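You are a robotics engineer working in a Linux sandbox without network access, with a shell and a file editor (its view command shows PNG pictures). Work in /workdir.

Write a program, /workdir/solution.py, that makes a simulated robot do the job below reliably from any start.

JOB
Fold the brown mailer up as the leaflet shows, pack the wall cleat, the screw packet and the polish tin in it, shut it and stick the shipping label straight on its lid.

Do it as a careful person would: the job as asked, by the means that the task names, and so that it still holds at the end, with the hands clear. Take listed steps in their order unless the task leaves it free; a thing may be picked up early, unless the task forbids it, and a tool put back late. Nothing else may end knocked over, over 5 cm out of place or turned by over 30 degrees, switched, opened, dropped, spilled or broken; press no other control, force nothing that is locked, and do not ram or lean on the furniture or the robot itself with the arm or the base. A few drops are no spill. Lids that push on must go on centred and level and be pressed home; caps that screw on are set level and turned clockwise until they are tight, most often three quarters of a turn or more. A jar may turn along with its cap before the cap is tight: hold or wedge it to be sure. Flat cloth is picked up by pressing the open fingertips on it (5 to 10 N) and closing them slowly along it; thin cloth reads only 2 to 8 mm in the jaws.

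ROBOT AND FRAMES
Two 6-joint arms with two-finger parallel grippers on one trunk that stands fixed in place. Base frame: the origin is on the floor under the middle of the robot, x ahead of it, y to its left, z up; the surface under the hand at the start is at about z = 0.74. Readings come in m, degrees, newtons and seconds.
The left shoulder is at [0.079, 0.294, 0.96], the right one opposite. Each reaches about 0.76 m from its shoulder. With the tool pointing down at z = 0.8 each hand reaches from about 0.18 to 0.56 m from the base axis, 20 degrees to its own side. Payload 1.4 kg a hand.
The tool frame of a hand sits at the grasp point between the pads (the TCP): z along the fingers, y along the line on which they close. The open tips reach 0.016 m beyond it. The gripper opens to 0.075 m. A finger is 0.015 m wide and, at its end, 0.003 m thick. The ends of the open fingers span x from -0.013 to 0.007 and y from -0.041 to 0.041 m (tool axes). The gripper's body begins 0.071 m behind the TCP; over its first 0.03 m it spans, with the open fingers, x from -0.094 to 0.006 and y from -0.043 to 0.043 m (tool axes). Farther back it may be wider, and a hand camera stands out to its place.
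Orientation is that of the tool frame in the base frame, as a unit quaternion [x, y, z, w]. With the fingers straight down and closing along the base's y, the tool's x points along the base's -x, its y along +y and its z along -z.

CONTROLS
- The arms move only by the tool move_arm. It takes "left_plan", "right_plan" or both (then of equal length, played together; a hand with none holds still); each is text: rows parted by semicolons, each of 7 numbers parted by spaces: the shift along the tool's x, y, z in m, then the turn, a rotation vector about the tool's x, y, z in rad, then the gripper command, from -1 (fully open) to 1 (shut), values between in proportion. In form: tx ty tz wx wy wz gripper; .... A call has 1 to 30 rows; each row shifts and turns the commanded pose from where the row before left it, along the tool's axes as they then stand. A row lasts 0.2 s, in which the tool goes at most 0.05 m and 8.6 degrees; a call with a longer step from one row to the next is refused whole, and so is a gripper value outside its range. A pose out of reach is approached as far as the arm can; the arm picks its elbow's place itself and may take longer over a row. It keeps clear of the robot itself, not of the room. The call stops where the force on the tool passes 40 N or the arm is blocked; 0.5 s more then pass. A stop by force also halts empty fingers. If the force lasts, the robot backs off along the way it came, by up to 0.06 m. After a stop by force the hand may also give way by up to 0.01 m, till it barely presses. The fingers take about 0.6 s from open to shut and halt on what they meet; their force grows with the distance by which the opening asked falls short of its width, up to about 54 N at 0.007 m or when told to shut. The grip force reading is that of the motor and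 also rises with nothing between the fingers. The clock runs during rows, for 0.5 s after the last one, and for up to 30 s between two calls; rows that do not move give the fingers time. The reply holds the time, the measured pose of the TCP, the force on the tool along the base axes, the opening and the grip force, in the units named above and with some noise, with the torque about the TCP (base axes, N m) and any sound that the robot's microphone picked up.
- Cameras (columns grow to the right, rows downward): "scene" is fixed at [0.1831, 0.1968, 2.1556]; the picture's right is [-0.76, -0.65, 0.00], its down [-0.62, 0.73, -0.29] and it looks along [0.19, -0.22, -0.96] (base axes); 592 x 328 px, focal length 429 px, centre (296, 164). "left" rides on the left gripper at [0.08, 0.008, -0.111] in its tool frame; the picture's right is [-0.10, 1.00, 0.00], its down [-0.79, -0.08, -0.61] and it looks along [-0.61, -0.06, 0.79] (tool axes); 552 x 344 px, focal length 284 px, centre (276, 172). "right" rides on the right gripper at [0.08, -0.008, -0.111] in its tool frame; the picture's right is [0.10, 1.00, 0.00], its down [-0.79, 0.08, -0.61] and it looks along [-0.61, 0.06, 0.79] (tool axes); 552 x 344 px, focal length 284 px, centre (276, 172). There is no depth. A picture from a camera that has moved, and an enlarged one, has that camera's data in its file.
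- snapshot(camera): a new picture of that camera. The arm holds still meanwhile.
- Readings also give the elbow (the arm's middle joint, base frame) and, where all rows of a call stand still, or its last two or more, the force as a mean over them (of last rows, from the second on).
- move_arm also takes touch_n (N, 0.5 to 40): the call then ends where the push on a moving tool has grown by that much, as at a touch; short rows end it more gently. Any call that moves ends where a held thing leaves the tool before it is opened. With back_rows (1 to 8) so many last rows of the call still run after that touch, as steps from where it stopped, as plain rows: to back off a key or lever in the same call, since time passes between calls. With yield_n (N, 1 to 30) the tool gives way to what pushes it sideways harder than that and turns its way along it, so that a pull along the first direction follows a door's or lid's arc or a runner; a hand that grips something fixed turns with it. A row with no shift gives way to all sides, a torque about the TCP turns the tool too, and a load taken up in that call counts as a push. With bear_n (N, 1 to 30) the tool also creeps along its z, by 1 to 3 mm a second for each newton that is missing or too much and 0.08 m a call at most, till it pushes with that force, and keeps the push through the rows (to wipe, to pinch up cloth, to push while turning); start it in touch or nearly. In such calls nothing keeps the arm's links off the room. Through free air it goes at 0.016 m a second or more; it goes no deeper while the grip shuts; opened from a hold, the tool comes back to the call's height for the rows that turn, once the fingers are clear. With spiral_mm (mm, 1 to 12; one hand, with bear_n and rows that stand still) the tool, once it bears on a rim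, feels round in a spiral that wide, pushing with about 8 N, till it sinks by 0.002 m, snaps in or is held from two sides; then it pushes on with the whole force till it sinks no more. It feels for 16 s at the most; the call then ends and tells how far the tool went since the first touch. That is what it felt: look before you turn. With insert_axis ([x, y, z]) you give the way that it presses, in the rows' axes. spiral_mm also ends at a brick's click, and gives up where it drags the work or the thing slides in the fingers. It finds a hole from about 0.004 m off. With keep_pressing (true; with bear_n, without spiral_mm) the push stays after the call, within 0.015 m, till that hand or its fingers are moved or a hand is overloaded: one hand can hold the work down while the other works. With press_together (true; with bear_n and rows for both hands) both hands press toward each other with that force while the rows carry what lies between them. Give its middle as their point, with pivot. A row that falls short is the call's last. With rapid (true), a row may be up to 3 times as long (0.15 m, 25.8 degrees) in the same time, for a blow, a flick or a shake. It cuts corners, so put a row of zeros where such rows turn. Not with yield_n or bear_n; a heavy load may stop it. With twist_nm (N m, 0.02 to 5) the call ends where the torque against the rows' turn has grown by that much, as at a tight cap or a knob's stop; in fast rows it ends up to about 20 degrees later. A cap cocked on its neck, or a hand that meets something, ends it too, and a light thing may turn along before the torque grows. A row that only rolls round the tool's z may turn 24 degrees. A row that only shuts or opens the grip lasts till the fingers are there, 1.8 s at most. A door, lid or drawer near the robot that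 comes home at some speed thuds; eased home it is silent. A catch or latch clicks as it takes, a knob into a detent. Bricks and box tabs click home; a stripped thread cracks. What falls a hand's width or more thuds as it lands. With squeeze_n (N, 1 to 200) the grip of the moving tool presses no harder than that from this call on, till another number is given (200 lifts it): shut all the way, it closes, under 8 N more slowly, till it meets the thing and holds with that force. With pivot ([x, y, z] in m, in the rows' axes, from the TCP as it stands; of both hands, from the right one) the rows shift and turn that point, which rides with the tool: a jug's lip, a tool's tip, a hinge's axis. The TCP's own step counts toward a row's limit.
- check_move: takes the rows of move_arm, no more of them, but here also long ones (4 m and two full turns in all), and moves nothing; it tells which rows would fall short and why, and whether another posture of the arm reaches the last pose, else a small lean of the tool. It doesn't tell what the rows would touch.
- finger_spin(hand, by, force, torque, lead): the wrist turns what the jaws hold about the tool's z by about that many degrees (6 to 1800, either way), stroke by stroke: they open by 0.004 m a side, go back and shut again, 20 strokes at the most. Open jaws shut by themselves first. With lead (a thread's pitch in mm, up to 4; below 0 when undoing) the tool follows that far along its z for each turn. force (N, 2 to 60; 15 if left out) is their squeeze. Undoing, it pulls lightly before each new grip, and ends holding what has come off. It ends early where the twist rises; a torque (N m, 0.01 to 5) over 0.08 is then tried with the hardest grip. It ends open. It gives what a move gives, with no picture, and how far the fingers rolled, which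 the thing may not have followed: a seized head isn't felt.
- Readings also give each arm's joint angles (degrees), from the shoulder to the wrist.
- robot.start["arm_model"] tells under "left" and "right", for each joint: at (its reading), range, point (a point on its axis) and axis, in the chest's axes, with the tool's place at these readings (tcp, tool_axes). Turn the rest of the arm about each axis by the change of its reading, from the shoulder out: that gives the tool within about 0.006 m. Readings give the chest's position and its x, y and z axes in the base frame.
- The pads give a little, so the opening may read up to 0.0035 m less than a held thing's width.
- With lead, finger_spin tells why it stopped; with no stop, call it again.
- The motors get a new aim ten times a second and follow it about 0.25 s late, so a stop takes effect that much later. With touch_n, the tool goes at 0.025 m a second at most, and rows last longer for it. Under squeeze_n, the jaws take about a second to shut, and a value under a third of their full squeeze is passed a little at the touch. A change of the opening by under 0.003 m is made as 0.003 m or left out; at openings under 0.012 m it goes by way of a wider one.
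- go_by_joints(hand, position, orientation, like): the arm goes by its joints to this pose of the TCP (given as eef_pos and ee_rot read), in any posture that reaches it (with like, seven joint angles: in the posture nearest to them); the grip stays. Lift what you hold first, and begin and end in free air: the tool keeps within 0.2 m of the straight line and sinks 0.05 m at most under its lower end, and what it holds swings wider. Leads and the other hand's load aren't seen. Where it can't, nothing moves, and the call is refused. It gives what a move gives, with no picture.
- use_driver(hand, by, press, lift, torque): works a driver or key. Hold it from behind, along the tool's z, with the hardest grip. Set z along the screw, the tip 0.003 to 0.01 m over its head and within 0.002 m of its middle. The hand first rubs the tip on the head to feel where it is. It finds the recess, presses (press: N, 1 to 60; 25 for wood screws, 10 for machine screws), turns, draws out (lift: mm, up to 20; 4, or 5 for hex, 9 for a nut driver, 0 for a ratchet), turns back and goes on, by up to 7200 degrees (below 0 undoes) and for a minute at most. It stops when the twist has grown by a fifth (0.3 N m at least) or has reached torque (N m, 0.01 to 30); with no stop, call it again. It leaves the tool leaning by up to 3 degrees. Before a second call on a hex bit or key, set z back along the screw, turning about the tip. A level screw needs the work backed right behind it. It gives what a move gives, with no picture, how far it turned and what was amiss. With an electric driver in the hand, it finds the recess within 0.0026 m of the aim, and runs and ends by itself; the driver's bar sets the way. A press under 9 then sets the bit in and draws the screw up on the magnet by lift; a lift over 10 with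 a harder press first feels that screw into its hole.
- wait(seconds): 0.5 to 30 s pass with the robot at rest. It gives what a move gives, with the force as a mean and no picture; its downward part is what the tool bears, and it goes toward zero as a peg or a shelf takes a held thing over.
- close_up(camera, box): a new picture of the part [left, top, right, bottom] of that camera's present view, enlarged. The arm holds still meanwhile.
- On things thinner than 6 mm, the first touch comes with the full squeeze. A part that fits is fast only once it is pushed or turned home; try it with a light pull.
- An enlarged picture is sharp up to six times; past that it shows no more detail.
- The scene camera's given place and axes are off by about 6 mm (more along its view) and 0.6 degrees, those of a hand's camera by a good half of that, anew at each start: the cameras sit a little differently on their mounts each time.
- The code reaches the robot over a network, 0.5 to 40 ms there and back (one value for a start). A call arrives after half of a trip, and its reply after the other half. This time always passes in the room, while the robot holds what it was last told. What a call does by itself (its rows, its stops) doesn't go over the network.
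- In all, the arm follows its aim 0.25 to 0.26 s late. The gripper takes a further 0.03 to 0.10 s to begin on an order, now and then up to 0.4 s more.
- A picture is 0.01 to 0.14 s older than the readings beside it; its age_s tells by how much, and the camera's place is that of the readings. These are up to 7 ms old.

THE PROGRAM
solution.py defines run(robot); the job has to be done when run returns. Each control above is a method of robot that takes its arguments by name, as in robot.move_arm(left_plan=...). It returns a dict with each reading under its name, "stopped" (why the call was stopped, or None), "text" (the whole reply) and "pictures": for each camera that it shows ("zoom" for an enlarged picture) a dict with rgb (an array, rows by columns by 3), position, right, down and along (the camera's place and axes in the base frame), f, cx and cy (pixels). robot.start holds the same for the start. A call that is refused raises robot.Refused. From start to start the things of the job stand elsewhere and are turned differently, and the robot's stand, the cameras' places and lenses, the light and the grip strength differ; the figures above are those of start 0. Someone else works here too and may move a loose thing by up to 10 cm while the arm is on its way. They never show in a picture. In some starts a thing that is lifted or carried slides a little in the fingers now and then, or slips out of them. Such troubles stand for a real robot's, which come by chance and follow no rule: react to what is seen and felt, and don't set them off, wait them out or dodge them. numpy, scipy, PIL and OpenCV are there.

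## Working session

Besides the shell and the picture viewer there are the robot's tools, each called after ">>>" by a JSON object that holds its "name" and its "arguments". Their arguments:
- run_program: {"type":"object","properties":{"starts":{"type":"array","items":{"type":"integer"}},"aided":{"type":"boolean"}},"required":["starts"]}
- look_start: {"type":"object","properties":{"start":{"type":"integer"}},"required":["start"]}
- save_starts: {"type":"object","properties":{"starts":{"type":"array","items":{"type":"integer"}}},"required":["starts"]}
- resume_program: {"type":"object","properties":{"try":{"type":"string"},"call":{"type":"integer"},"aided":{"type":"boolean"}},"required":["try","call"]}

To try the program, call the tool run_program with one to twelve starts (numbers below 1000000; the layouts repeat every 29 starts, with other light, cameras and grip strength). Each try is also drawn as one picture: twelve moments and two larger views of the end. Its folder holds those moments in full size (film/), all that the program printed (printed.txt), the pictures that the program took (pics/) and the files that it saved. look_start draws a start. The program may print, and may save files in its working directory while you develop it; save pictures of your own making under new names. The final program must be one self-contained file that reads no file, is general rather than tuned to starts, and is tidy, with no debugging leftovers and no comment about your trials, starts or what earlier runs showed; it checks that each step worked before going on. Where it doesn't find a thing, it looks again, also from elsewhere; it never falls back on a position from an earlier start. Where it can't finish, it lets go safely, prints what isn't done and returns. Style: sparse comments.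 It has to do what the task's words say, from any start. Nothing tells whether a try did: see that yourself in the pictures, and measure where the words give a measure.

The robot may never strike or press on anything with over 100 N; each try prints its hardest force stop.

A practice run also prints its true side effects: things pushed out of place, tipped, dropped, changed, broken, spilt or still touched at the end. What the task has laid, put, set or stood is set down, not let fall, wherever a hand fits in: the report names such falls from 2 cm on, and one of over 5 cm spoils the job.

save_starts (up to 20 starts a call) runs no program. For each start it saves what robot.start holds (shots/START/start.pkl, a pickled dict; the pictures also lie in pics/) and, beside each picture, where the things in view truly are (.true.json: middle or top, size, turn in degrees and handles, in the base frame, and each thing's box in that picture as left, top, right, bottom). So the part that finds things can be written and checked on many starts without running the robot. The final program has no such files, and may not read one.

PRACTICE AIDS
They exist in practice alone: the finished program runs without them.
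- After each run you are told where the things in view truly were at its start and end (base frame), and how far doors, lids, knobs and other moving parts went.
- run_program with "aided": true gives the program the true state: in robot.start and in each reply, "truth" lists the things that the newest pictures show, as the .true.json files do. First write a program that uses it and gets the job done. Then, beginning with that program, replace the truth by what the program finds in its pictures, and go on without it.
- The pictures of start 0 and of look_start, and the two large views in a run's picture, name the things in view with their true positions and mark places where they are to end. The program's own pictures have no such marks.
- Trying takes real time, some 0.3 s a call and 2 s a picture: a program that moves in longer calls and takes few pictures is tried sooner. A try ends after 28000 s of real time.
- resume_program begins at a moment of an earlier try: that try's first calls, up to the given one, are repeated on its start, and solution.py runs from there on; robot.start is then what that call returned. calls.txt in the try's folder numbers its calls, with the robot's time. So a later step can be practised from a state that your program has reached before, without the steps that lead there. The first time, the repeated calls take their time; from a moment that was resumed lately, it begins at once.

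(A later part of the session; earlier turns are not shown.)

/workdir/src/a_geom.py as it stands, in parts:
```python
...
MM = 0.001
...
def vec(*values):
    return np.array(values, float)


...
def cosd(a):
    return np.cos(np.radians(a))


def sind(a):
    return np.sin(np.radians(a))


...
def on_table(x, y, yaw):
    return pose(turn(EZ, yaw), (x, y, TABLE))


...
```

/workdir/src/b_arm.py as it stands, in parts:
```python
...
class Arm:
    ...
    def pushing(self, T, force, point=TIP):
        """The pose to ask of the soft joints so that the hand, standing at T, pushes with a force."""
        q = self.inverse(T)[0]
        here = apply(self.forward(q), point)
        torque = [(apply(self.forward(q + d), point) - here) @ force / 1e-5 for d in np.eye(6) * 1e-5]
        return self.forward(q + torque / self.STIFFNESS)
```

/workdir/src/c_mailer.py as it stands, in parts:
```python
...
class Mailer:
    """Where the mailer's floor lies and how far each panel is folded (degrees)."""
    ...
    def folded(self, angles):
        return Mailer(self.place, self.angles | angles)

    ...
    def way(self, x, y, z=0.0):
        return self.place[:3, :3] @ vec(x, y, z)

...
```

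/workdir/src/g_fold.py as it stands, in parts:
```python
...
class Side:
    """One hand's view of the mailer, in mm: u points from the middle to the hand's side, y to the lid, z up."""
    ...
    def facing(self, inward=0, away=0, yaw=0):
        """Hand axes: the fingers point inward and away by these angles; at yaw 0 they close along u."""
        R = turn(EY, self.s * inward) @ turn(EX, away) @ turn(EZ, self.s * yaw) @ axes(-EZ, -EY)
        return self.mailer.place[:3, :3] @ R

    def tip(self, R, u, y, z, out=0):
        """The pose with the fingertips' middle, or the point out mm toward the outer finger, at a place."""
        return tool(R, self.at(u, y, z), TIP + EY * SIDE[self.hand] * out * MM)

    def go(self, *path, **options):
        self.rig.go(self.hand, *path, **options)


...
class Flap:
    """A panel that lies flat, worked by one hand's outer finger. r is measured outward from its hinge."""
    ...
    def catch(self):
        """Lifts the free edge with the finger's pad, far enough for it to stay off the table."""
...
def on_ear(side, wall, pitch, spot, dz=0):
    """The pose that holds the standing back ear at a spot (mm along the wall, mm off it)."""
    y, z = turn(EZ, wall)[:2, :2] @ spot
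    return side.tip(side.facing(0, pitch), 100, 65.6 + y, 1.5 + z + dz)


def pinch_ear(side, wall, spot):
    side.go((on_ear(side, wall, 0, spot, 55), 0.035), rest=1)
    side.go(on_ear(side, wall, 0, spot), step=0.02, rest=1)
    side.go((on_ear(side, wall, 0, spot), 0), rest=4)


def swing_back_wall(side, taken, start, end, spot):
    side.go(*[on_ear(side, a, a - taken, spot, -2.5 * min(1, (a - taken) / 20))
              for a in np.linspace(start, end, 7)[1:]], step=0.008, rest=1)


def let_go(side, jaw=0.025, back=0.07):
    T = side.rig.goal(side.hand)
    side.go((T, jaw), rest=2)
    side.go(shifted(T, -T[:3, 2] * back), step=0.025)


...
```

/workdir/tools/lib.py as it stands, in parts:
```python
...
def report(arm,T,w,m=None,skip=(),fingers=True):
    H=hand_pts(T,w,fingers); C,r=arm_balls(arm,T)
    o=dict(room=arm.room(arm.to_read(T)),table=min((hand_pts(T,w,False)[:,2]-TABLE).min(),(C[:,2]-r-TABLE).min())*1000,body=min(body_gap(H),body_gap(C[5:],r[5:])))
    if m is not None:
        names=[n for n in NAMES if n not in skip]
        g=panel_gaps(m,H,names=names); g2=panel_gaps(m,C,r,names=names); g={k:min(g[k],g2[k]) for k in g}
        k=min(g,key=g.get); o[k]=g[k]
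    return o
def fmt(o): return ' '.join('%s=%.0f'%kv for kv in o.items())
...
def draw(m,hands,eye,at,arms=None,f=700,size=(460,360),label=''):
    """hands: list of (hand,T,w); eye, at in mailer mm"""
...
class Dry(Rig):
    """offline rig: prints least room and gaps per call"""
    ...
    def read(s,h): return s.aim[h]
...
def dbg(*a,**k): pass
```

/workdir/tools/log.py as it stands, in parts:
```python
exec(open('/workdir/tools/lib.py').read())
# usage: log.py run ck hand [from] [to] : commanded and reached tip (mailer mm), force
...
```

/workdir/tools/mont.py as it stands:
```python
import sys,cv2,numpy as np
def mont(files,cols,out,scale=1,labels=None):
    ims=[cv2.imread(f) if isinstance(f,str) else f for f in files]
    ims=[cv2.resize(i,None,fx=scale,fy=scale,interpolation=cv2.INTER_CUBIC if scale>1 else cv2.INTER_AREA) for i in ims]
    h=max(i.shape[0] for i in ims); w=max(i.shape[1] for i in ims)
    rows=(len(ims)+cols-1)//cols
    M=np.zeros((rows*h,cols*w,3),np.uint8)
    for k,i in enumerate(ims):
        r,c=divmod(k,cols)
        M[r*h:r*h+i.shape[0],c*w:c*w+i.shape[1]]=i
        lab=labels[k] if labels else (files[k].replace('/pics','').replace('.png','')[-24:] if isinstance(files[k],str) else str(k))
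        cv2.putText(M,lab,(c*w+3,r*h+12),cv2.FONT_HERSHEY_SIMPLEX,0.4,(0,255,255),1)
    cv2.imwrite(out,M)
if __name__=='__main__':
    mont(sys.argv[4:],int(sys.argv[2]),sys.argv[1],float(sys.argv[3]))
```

>>> {"name": "resume_program", "arguments": {"try": "026_start16", "call": 78, "aided": true}}

```text
start 16: the program ran to its end; ended at 201 s after 55 calls; force stops 0; side effects: none; picture: runs/033_start16/film.png
truly, at the start (base frame, m): brown mailer middle [0.359, -0.008, 0.741], turned -86.0 degrees; wall cleat middle [0.361, 0.336, 0.748], turned 73.0 degrees; brown mailer inside top [0.363, -0.008, 0.743], turned -86.0 degrees; screw packet middle [0.631, 0.23, 0.748], turned -30.0 degrees; polish tin middle [0.496, 0.379, 0.748], turned -11.0 degrees; shipping label middle [0.49, -0.328, 0.815], turned -81.0 degrees; brown mailer left inner wall middle [0.345, 0.204, 0.741], turned to 0.0 degrees (shut 90.0, open 0.0); brown mailer left wall top middle [0.347, 0.167, 0.741], turned to 0.0 degrees (shut 90.0, open 0.0); brown mailer left outer wall middle [0.35, 0.129, 0.741], turned to 0.0 degrees (shut 90.0, open 0.0); brown mailer left front ear middle [0.252, 0.114, 0.741], turned to -0.0 degrees (shut 90.0, open 0.0); brown mailer left back ear middle [0.449, 0.128, 0.741], turned to 0.0 degrees (shut 90.0, open 0.0); brown mailer right inner wall middle [0.373, -0.221, 0.741], turned to 0.0 degrees (shut 90.0, open 0.0); label feeder middle [0.522, -0.323, 0.777], turned -81.0 degrees; brown mailer left lid wing middle [0.55, 0.123, 0.741], turned to 0.0 degrees (shut 90.0, open 0.0); brown mailer front wall middle [0.26, -0.015, 0.741], turned to 0.0 degrees (shut 90.0, open 0.0); brown mailer right wall top middle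 [0.371, -0.184, 0.741], turned to 0.0 degrees (shut 90.0, open 0.0)
truly, at the end (base frame, m): brown mailer middle [0.377, -0.001, 0.741], turned -83.0 degrees; wall cleat middle [0.361, 0.336, 0.748], turned 73.0 degrees; brown mailer inside top [0.381, -0.001, 0.743], turned -83.0 degrees; screw packet middle [0.631, 0.23, 0.748], turned -30.0 degrees; polish tin middle [0.496, 0.379, 0.748], turned -11.0 degrees; shipping label middle [0.49, -0.328, 0.815], turned -81.0 degrees; brown mailer left inner wall middle [0.353, 0.21, 0.742], turned to -0.0 degrees (shut 90.0, open 0.0); brown mailer left wall top middle [0.357, 0.173, 0.742], turned to -0.0 degrees (shut 90.0, open 0.0); brown mailer left front ear middle [0.31, 0.092, 0.785], turned to 88.3 degrees (shut 90.0, open 0.0); brown mailer right inner wall middle [0.401, -0.213, 0.742], turned to -0.0 degrees (shut 90.0, open 0.0); brown mailer right front ear middle [0.333, -0.107, 0.785], turned to 89.8 degrees (shut 90.0, open 0.0); brown mailer left outer wall middle [0.361, 0.136, 0.742], turned to 0.0 degrees (shut 90.0, open 0.0); brown mailer right wall top middle [0.397, -0.176, 0.742], turned to -0.0 degrees (shut 90.0, open 0.0); brown mailer left back ear middle [0.44, 0.107, 0.785], turned to 89.4 degrees (shut 90.0, open 0.0); brown mailer right outer wall middle [0.393, -0.138, 0.742], turned to 0.0 degrees (shut 90.0, open 0.0); label feeder middle [0.522, -0.323, 0.777], turned -81.0 degrees
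truly, parts that move: brown mailer left inner wall turns from 90 (shut) to 0 (open) degrees: 0 at the start, 0 to 0 on the way, -0 at the end; brown mailer left wall top turns from 90 (shut) to 0 (open) degrees: 0 at the start, 0 to 0 on the way, -0 at the end; brown mailer left outer wall turns from 90 (shut) to 0 (open) degrees: 0 at the start, 0 to 0.5 on the way, 0 at the end; brown mailer left front ear turns from 90 (shut) to 0 (open) degrees: -0 at the start, -7.1 to 172 on the way, 88.3 at the end; brown mailer left back ear turns from 90 (shut) to 0 (open) degrees: 0 at the start, 0 to 89.4 on the way, 89.4 at the end; brown mailer right inner wall turns from 90 (shut) to 0 (open) degrees: 0 at the start, 0 to 0 on the way, -0 at the end; brown mailer left lid wing turns from 90 (shut) to 0 (open) degrees: 0 at the start, 0 to 0.1 on the way, 0.1 at the end; brown mailer front wall turns from 90 (shut) to 0 (open) degrees: 0 at the start, 0 to 138.9 on the way, 60.9 at the end
ack ear=89 Rback ear=90
swept r [ 34.7 -14.8  38.7] [-8.8 -2.2 10.6] w34.2 [91]  ([0.377, -0.001, 0.741], -83.0, 0) back=36 front=139 Lback ear=89 Lfront ear=-7 Rback ear=90 Rfront ear=-7
free r [ 27.6 -52.2  98.3] [-0.3 -0.7 -2.9] w34.2 [93]  ([0.377, -0.001, 0.741], -83.0, 0) back=36 front=70 Lback ear=89 Rback ear=90
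  refit [376.5   5.3] -82.2 407 {'back': 36, 'front': 70} ([0.377, -0.001, 0.742], -83.0)
CK front 95 t 152.0
held r [43.3  4.6  2. ] [ 1.9  0.7 15.6] w50.0 [99]  ([0.377, -0.001, 0.741], -83.0, 0) back=36 front=70 Lback ear=89 Rback ear=90
behind l [ 152.8 -112.    25.1] [-0.6 -1.7  2.7] w20.0 [102]  ([0.377, -0.001, 0.741], -83.0, 0) back=36 front=70 Rback ear=90
90 l [114.6 -65.2  44. ] [-1.1  3.6  3.4] w51.8 [104]  ([0.377, -0.001, 0.741], -83.0, 0) back=36 front=80 Lfront ear=86 Rback ear=90
150 l [ 71.5 -72.6  41.3] [-0.7  4.   0.3] w25.9 [106]  ([0.377, -0.001, 0.741], -83.0, 0) back=36 front=66 Lback ear=89 Lfront ear=150 Rback ear=90
shut l [ 71.8 -77.5  38.7] [-1.   1.7  2.9] w7.6 [108]  ([0.377, -0.001, 0.741], -83.0, 0) back=36 front=69 Lback ear=89 Lfront ear=172 Rback ear=90
free l [ 94.3 -82.2  97.8] [ 0.9 -2.3  0.3] w50.6 [111]  ([0.377, -0.001, 0.741], -83.0, 0) back=36 front=64 Lback ear=89 Lfront ear=88 Rback ear=90
  refit [376.7   5.4] -82.3 399 {'front': 64, 'left front ear': 94} ([0.377, -0.001, 0.742], -83.0)
held l [43.6  4.2  0.6] [-1.7  2.1 17.8] w50.6 [118]  ([0.377, -0.001, 0.741], -83.0, 0) back=36 front=64 Lback ear=89 Lfront ear=88 Rback ear=90
behind r [ 151.3 -114.8   19. ] [-2.3 -1.3  2. ] w20.2 [121]  ([0.377, -0.001, 0.741], -83.0, 0) back=36 front=64 Lback ear=89 Lfront ear=88
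90 r [114.9 -68.9  44. ] [-1.4 -4.4  0.8] w52.0 [123]  ([0.377, -0.001, 0.741], -83.0, 0) back=36 front=77 Lback ear=89 Lfront ear=88 Rfront ear=81
150 r [ 69.4 -73.3  39.6] [-1.7 -2.8  3.2] w26.1 [125]  ([0.377, -0.001, 0.741], -83.0, 0) back=36 front=64 Lback ear=89 Lfront ear=88 Rback ear=90 Rfront ear=152
shut r [ 66.5 -79.4  36.9] [-0.7 -0.3  3.5] w8.3 [127]  ([0.377, -0.001, 0.741], -83.0, 0) back=36 front=64 Lback ear=89 Lfront ear=88 Rback ear=90 Rfront ear=172
free r [ 95.3 -88.8  94.8] [ 1.1  2.6 -0.7] w50.2 [130]  ([0.377, -0.001, 0.741], -83.0, 0) back=36 front=61 Lback ear=89 Lfront ear=88 Rback ear=90 Rfront ear=90
  refit [376.6   5.5] -82.3 391 {'front': 61, 'right front ear': 92} ([0.377, -0.001, 0.741], -83.0)
[133]  ([0.377, -0.001, 0.741], -83.0, 0) Lback ear=89 Lfront ear=88 Rfront ear=90
CK fears 133 t 200.8
```

```bash
cd /workdir && python3 - <<'E'
s=open('src/g_fold.py').read()
s=s.replace('''def pinch_ear(side, wall, spot):
    side.go((on_ear(side, wall, 0, spot, 55), 0.035), rest=1)
    side.go(on_ear(side, wall, 0, spot), step=0.02, rest=1)
    side.go((on_ear(side, wall, 0, spot), 0), rest=4)
''','''def pinch_ear(side, wall, spot, pitch=0):
    side.go((on_ear(side, wall, pitch, spot, 55), 0.035), rest=1)
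    side.go(on_ear(side, wall, pitch, spot), step=0.02, rest=1)
    side.go((on_ear(side, wall, pitch, spot), 0), rest=4)
''')
s+='''

def roll_side_wall(rig, mailer, hand):
    side = Side(rig, mailer, hand)
    inner = Flap(side, (176, -5), (1, 0), 70.4)
    inner.catch()

    def far(u, z, lean, away, jaw=0, push=(0, 0)):
        T = side.tip(side.facing(lean, away), u, -8, z, -jaw / 2)
        return rig.arm[hand].pushing(T, mailer.way(side.s * push[0], 0, push[1])), jaw * MM

    def spot(outer, inner, d=50):
        half = (outer + inner) / 2
        return (vec(103.3, 1.5) + 69.1 * vec(cosd(outer), sind(outer)) + 6.7 * vec(cosd(half), sind(half))
                + d * vec(cosd(inner), sind(inner)) + 4 * vec(sind(inner), -cosd(inner)))

    side.go(far(265, 25, 32, 10), far(255, 6, 32, 10), step=0.015, rest=1)
    dbg('under', side)
    side.go(far(243, 7, 32, 10, push=(-2, 0)), far(222, 30, 32, 12, push=(-2, 0)), far(*spot(35, 68), 32, 16, push=(-2, 1)), step=0.008, rest=1)
    dbg('35', side)
    side.go(far(*spot(55, 88), 32, 20, push=(-2, 0)), far(*spot(75, 108), 28, 25, push=(-2, 0)), far(*spot(92, 128), 20, 27, push=(-2, 0)), step=0.008, rest=1)
    dbg('90', side)
    side.go(far(*spot(90, 150), 10, 27, push=(-2, -2)), far(*spot(90, 168), -3, 27, push=(-2, -3)), step=0.008, rest=1)
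    dbg('168', side)
    side.go(*[far(*spot(90, 168), -3, 27, jaw, push=(-2, -3)) for jaw in (15, 30, 45, 60, 72)], step=0.008, rest=1)
    dbg('open', side)
    side.go(*[far(*spot(90, a), 0, 27, jaw, push=4 * vec(-sind(a), cosd(a))) for a, jaw in ((190, 72), (210, 66), (228, 56))], step=0.008, rest=1)
    dbg('228', side)
    side.go(far(75, 20, 0, 27, 42), far(88, 14, 0, 27, 22), step=0.008, rest=1)
    dbg('250', side)
    side.go(far(100, 14, 0, 27, 0), rest=5)
    dbg('shut', side)
    side.go(far(85, 14, 0, 27, 30), rest=2)
    dbg('open', side)
    let_go(side, 0.03, 0.08)
'''
open('src/g_fold.py','w').write(s)
E
cat > /tmp/t4.py <<'E'
exec(open('/workdir/tools/lib.py').read())
for X0 in (0.36,0.385):
    print(X0)
    m=Mailer(on_table(X0,0,-90),{'left back ear':90,'right back ear':90,'back':36,'front':65,'left front ear':90,'right front ear':90})
    r=Dry(m,skip=['left back ear','right back ear']); s=Side(r,m,'right')
    pinch_ear(s,36,(26,43),-10); r.m=m.folded({'back':90}); r.quiet=True
    swing_back_wall(s,46,36,94,(26,43)); r.quiet=False; print('roll')
    print(fmt(report(r.arm['right'],r.aim['right'],0.003,r.m,r.skip)))
    roll_side_wall(r,m,'left')
m=r.m
mont([draw(m.folded({'left outer':a,'left top':(b-a)/2,'left inner':(b-a)/2}),r.shots[k],(-150,-450,250),(-60,0,70)) for k,a,b in ((8,0,22),(10,90,128),(12,90,168),(13,90,228))],2,'v/a.png')
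E
python3 /tmp/t4.py
```

```text
0.36
  1 r:room=6
roll
room=33 table=26 body=50 right front ear=-1
  7 l:left wing=-0
  8 l:left wing=3
  11 l:tuck=20
  15 l:left front ear=6
  16 l:left front ear=-1
  17 l:left front ear=6
  18 l:left front ear=6
  19 l:body=20 l:left front ear=13
0.385
  1 r:room=-5
  2 r:room=0
roll
room=38 table=26 body=75 right front ear=-1
  7 l:left wing=-0
  8 l:left wing=3
  15 l:left front ear=6
  16 l:left front ear=-1
  17 l:left front ear=6
  18 l:left front ear=6
  19 l:left front ear=13
```

View /workdir/v/a.png

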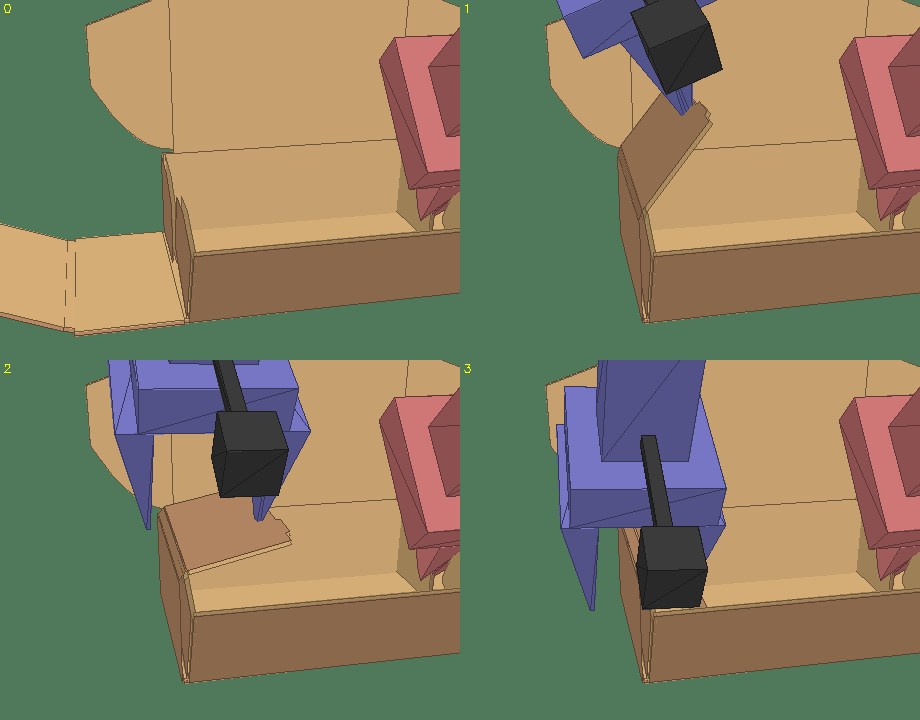

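```bash
cd /workdir; ls; ls src tools runs | head -100; wc -l src/*.py tools/*.py; cat src/a_geom.py src/b_arm.py src/c_mailer.py
```

```text
pics
runs
shots
solution.py
src
start0
tools
v
runs:
003_start1
004_start1
005_start24
006_start16
006_start26
007_start16
008_start16
009_start16
010_start16
011_start16
012_start16
013_start16
014_start16
015_start16
016_start16
017_start16
018_start16
019_start16
020_start16
021_start16
022_start16
023_start16
024_start16
025_start16
026_start16
027_start16
028_start16
029_start16
030_start16
031_start16
032_start16
033_start16

src:
a_geom.py
b_arm.py
c_mailer.py
d_vision.py
e_rig.py
f_calib.py
g_fold.py
x1.py
x_base.py
x_dev.py

tools:
build.py
cal1.py
cal2.py
fit0.py
kin.py
lib.py
log.py
mont.py
rect.py
  108 src/a_geom.py
   83 src/b_arm.py
  109 src/c_mailer.py
  174 src/d_vision.py
  103 src/e_rig.py
   84 src/f_calib.py
  204 src/g_fold.py
   10 src/x1.py
   32 src/x_base.py
   66 src/x_dev.py
   10 tools/build.py
   21 tools/cal1.py
   32 tools/cal2.py
   52 tools/fit0.py
   30 tools/kin.py
  111 tools/lib.py
   10 tools/log.py
   15 tools/mont.py
   15 tools/rect.py
 1269 total
"""Folds a roll-end mailer, packs it, shuts it and labels it with two arms."""
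import cv2
import numpy as np
from scipy.ndimage import map_coordinates
from scipy.optimize import least_squares
from scipy.spatial.transform import Rotation

MM = 0.001
TABLE = 0.74
HANDS = ('left', 'right')
SIDE = {'left': 1, 'right': -1}
OTHER = {'left': 'right', 'right': 'left'}
EX, EY, EZ = np.eye(3)


class Trouble(Exception):
    """A step did not work."""


def vec(*values):
    return np.array(values, float)


def norm(v):
    return float(np.linalg.norm(v))


def unit(v):
    return np.asarray(v, float) / norm(v)


def cosd(a):
    return np.cos(np.radians(a))


def sind(a):
    return np.sin(np.radians(a))


def wrap(degrees, period=360):
    return (degrees + period / 2) % period - period / 2


def rot(rotvec):
    return cv2.Rodrigues(np.asarray(rotvec, float))[0]


def rotvec(matrix):
    return Rotation.from_matrix(matrix).as_rotvec()


def turn(axis, degrees):
    return rot(unit(axis) * np.radians(degrees))


def pose(R=None, p=(0, 0, 0)):
    T = np.eye(4)
    T[:3, 3] = p
    if R is not None:
        T[:3, :3] = R
    return T


def inv(T):
    return pose(T[:3, :3].T, -T[:3, :3].T @ T[:3, 3])


def apply(T, points):
    return np.asarray(points, float) @ T[:3, :3].T + T[:3, 3]


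def about(point, axis, degrees):
    R = turn(axis, degrees)
    return pose(R, point - R @ point)


def shifted(T, d):
    return pose(T[:3, :3], T[:3, 3] + d)


def nudge(x):
    return pose(rot(x[3:6]), x[:3])


def gap(A, B):
    """Shift and rotation vector that lead from pose A to pose B, in A's axes."""
    D = inv(A) @ B
    return np.r_[D[:3, 3], rotvec(D[:3, :3])]


def blend(A, B, t):
    R = A[:3, :3] @ rot(t * rotvec(A[:3, :3].T @ B[:3, :3]))
    return pose(R, A[:3, 3] + t * (B[:3, 3] - A[:3, 3]))


def axes(z, x):
    z = unit(z)
    x = unit(np.asarray(x, float) - z * np.dot(x, z))
    return np.c_[x, np.cross(z, x), z]


def on_table(x, y, yaw):
    return pose(turn(EZ, yaw), (x, y, TABLE))


def heading(T):
    return float(np.degrees(np.arctan2(T[1, 0], T[0, 0])))


# ---------------------------------------------------------------- arms

TIP = vec(0, 0, 16) * MM
JAW = 0.075
MOVING = [0, 1, 3, 4, 5, 6]


def tool(R, at, point=TIP):
    """The hand's pose with axes R that puts its given point at a place."""
    return pose(R, np.asarray(at, float) - R @ point)


class Arm:
    """Closed-form kinematics of one arm, with the offsets of its joint readings."""

    def __init__(self, hand, start):
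        model = start['arm_model'][hand]
        points = np.array(model['point'])[MOVING] + start['chest position']
        self.hand, self.side = hand, SIDE[hand]
        self.limits = np.radians(np.array(model['range'])[MOVING])
        self.base = vec(points[0, 0], points[0, 1], points[1, 2])
        self.offset = np.zeros(6)
        self.lift = 0.0
        self.mount = np.eye(4)

    SHOULDER, UPPER, FORE, WRIST = 0.02, 0.264, vec(0.245, 0.06), 0.074
    HAND = vec(0.044, 0, 0.1663)
    STIFFNESS = vec(200, 250, 200, 16, 16, 9)

    def chain(self, q):
        """Tool pose and the places of shoulder, elbow, wrist pitch and wrist yaw."""
        R1 = rot(EZ * (-self.side * q[0]))
        shoulder = self.base + R1[:, 0] * self.SHOULDER
        elbow = shoulder + R1 @ vec(np.sin(q[1]), 0, np.cos(q[1])) * self.UPPER
        R3 = R1 @ rot(EY * (q[1] + q[2] - np.pi / 2))
        pitch = elbow + R3 @ vec(self.FORE[0], 0, self.FORE[1])
        R4 = R3 @ rot(EY * q[3])
        wrist = pitch + R4[:, 0] * self.WRIST
        R = R4 @ rot(EZ * (self.side * (q[4] - np.pi / 2))) @ rot(EX * (-self.side * q[5])) @ np.c_[-EZ, EY, EX]
        return pose(R, wrist + R @ self.HAND), (shoulder, elbow, pitch, wrist), R4

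    def forward(self, q):
        return self.chain(q)[0]

    def inverse(self, T):
        """Joint angles for a pose, and how far inside their ranges they are (degrees)."""
        R = T[:3, :3]
        w = T[:3, 3] - R @ self.HAND - self.base
        yaw = np.arctan2(w[1], w[0])
        R = rot(-EZ * yaw) @ R
        pitch = np.pi / 2 + np.arctan2(-R[0, 2], -R[2, 2])
        swing = np.arcsin(np.clip(R[1, 2], -1, 1))
        rest = rot(-EZ * swing) @ rot(-EY * pitch) @ R
        roll = np.arctan2(rest[2, 1], rest[1, 1])
        x = np.hypot(w[0], w[1]) - self.SHOULDER - self.WRIST * np.cos(pitch)
        z = w[2] + self.WRIST * np.sin(pitch)
        fore, reach = norm(self.FORE), np.hypot(x, z)
        c = (reach ** 2 - self.UPPER ** 2 - fore ** 2) / (2 * self.UPPER * fore)
        bend = np.arccos(np.clip(c, -1, 1))
        q1 = np.arctan2(x, z) - np.arctan2(fore * np.sin(bend), self.UPPER + fore * np.cos(bend))
        q2 = bend + np.arctan2(self.FORE[1], self.FORE[0])
        q = vec(-self.side * yaw, q1, q2, pitch - q1 - q2 + np.pi / 2,
                np.pi / 2 + self.side * swing, -self.side * roll)
        room = np.minimum(q - self.limits[:, 0], self.limits[:, 1] - q).min()
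        return q, float(np.degrees(min(room, bend - 0.3 - max(c - 1, 0))))

    def to_true(self, T):
        return shifted(self.forward(self.inverse(T)[0] + self.offset), EZ * self.lift)

    def to_read(self, T):
        return self.forward(self.inverse(shifted(T, -EZ * self.lift))[0] - self.offset)

    def room(self, T):
        return self.inverse(T)[1]

    def pushing(self, T, force, point=TIP):
        """The pose to ask of the soft joints so that the hand, standing at T, pushes with a force."""
        q = self.inverse(T)[0]
        here = apply(self.forward(q), point)
        torque = [(apply(self.forward(q + d), point) - here) @ force / 1e-5 for d in np.eye(6) * 1e-5]
        return self.forward(q + torque / self.STIFFNESS)


# ---------------------------------------------------------------- the mailer's shape

CARD = 3 * MM


def both_sides(half):
    return half + [(-x, y) for x, y in half[::-1]]


def blank_panels():
    """name: (parent, hinge point, hinge axis, outline). x runs to the right, y to the lid; mm."""
    panels = {
        'floor': (None, (0, 0), (1, 0), both_sides([(103.3, -65.6), (103.3, 65.6)])),
        'front': ('floor', (0, -65.6), (-1, 0), both_sides([(100.4, -134.3), (100.4, -65.6)])),
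        'back': ('floor', (0, 65.6), (1, 0), both_sides([(100.4, 65.6), (100.4, 134.5)])),
        'lid': ('back', (0, 134.5), (1, 0), both_sides([(92.4, 134.5), (92.4, 262.4)])),
        'tuck': ('lid', (0, 262.4), (1, 0), both_sides(
            [(87.5, 262.4), (87.5, 303), (85.8, 311.5), (81, 318.8), (74, 323.7), (65.5, 325.4)])),
    }
    ear = [(100.4, 69), (157.5, 69), (161.5, 73), (161.5, 117), (137, 130.4), (100.4, 132.7)]
    sided = {
        'outer': ('floor', 103.3, [(103.3, -66.8), (172.4, -66.8), (172.4, 66.8), (103.3, 66.8)]),
        'top': ('outer', 172.4, [(172.4, -62.6), (179.1, -62.4), (179.1, 62.4), (172.4, 62.6)]),
        'inner': ('top', 179.1, [(179.1, -62.4), (246.4, -60), (246.4, -48), (249.4, -46), (249.4, -24),
                                 (246.4, -22), (246.4, 22), (249.4, 24), (249.4, 46), (246.4, 48),
                                 (246.4, 60), (179.1, 62.4)]),
        'back ear': ('back', 100.4, ear),
        'front ear': ('front', 100.4, [(x, -y) for x, y in ear[::-1]]),
        'wing': ('lid', 92.4, [(92.4, 138), (103, 139.8), (112, 143.5), (121, 149.8), (130, 158.5), (138, 168.5),
                               (145, 179.5), (152, 191.5), (152, 234.8), (92.4, 255.5)]),
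    }
    for name, (parent, x, outline) in sided.items():
        for hand in HANDS:
            s = -SIDE[hand]
            panels[f'{hand} {name}'] = (f'{hand} {parent}' if parent in sided else parent, (s * x, 0), (0, -s),
                                        [(s * u, v) for u, v in outline][::s])
    return {name: (parent, vec(*point, 1.5) * MM, vec(*axis, 0), np.array(outline, float) * MM)
            for name, (parent, point, axis, outline) in panels.items()}


PANELS = blank_panels()
NAMES = list(PANELS)


def inside(outline, points):
    """Which of the 2-D points lie within a polygon."""
    a, b = outline, np.roll(outline, -1, 0)
    x, y = points[..., 0, None], points[..., 1, None]
    spans = (a[:, 1] > y) != (b[:, 1] > y)
    cross = a[:, 0] + (y - a[:, 1]) * (b[:, 0] - a[:, 0]) / (b[:, 1] - a[:, 1] + 1e-12)
    return (spans & (x < cross)).sum(-1) % 2 == 1


def rim_samples(step=4 * MM):
    """Points on the cut edges: panel index, place and outward normal in the flat blank."""
    index, places, normals = [], [], []
    for k, name in enumerate(NAMES):
        outline = PANELS[name][3]
        for a, b in zip(outline, np.roll(outline, -1, 0)):
            if norm(b - a) < 5 * MM:
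                continue
            count, along = max(1, int(norm(b - a) / step)), unit(b - a)
            for t in (np.arange(count) + 0.5) / count:
                index.append(k)
                places.append(np.r_[a + t * (b - a), CARD / 2])
                normals.append((along[1], -along[0], 0))
    return np.array(index), np.array(places), np.array(normals)


RIM_PANEL, RIM, RIM_OUT = rim_samples()


class Mailer:
    """Where the mailer's floor lies and how far each panel is folded (degrees)."""

    def __init__(self, place, angles=None):
        self.place = place
        self.angles = dict.fromkeys(NAMES, 0.0) | (angles or {})

    def folded(self, angles):
        return Mailer(self.place, self.angles | angles)

    def frames(self):
        frames = {}
        for name, (parent, point, axis, _) in PANELS.items():
            frames[name] = frames[parent] @ about(point, axis, self.angles[name]) if parent else self.place
        return frames

    def at(self, x, y, z=0.0, panel='floor'):
        frame = self.place if panel == 'floor' else self.frames()[panel]
        return apply(frame, vec(x, y, z) * MM)

    def way(self, x, y, z=0.0):
        return self.place[:3, :3] @ vec(x, y, z)

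    def hidden(self, eye, points, frames, but=None):
        """Which points have card between them and the eye."""
        covered = np.zeros(len(points), bool)
        for k, name in enumerate(NAMES):
            back = inv(frames[name])
            e, p = apply(back, eye), apply(back, points)
            t = (CARD / 2 - e[2]) / (p[:, 2] - e[2] + 1e-12)
            before = (t > 0) & ((1 - t) * np.linalg.norm(p - e, axis=1) > 2 * MM)
            if but is not None:
                before &= but != k
            covered[before] |= inside(PANELS[name][3], (e + t[:, None] * (p - e))[before, :2])
        return covered
```

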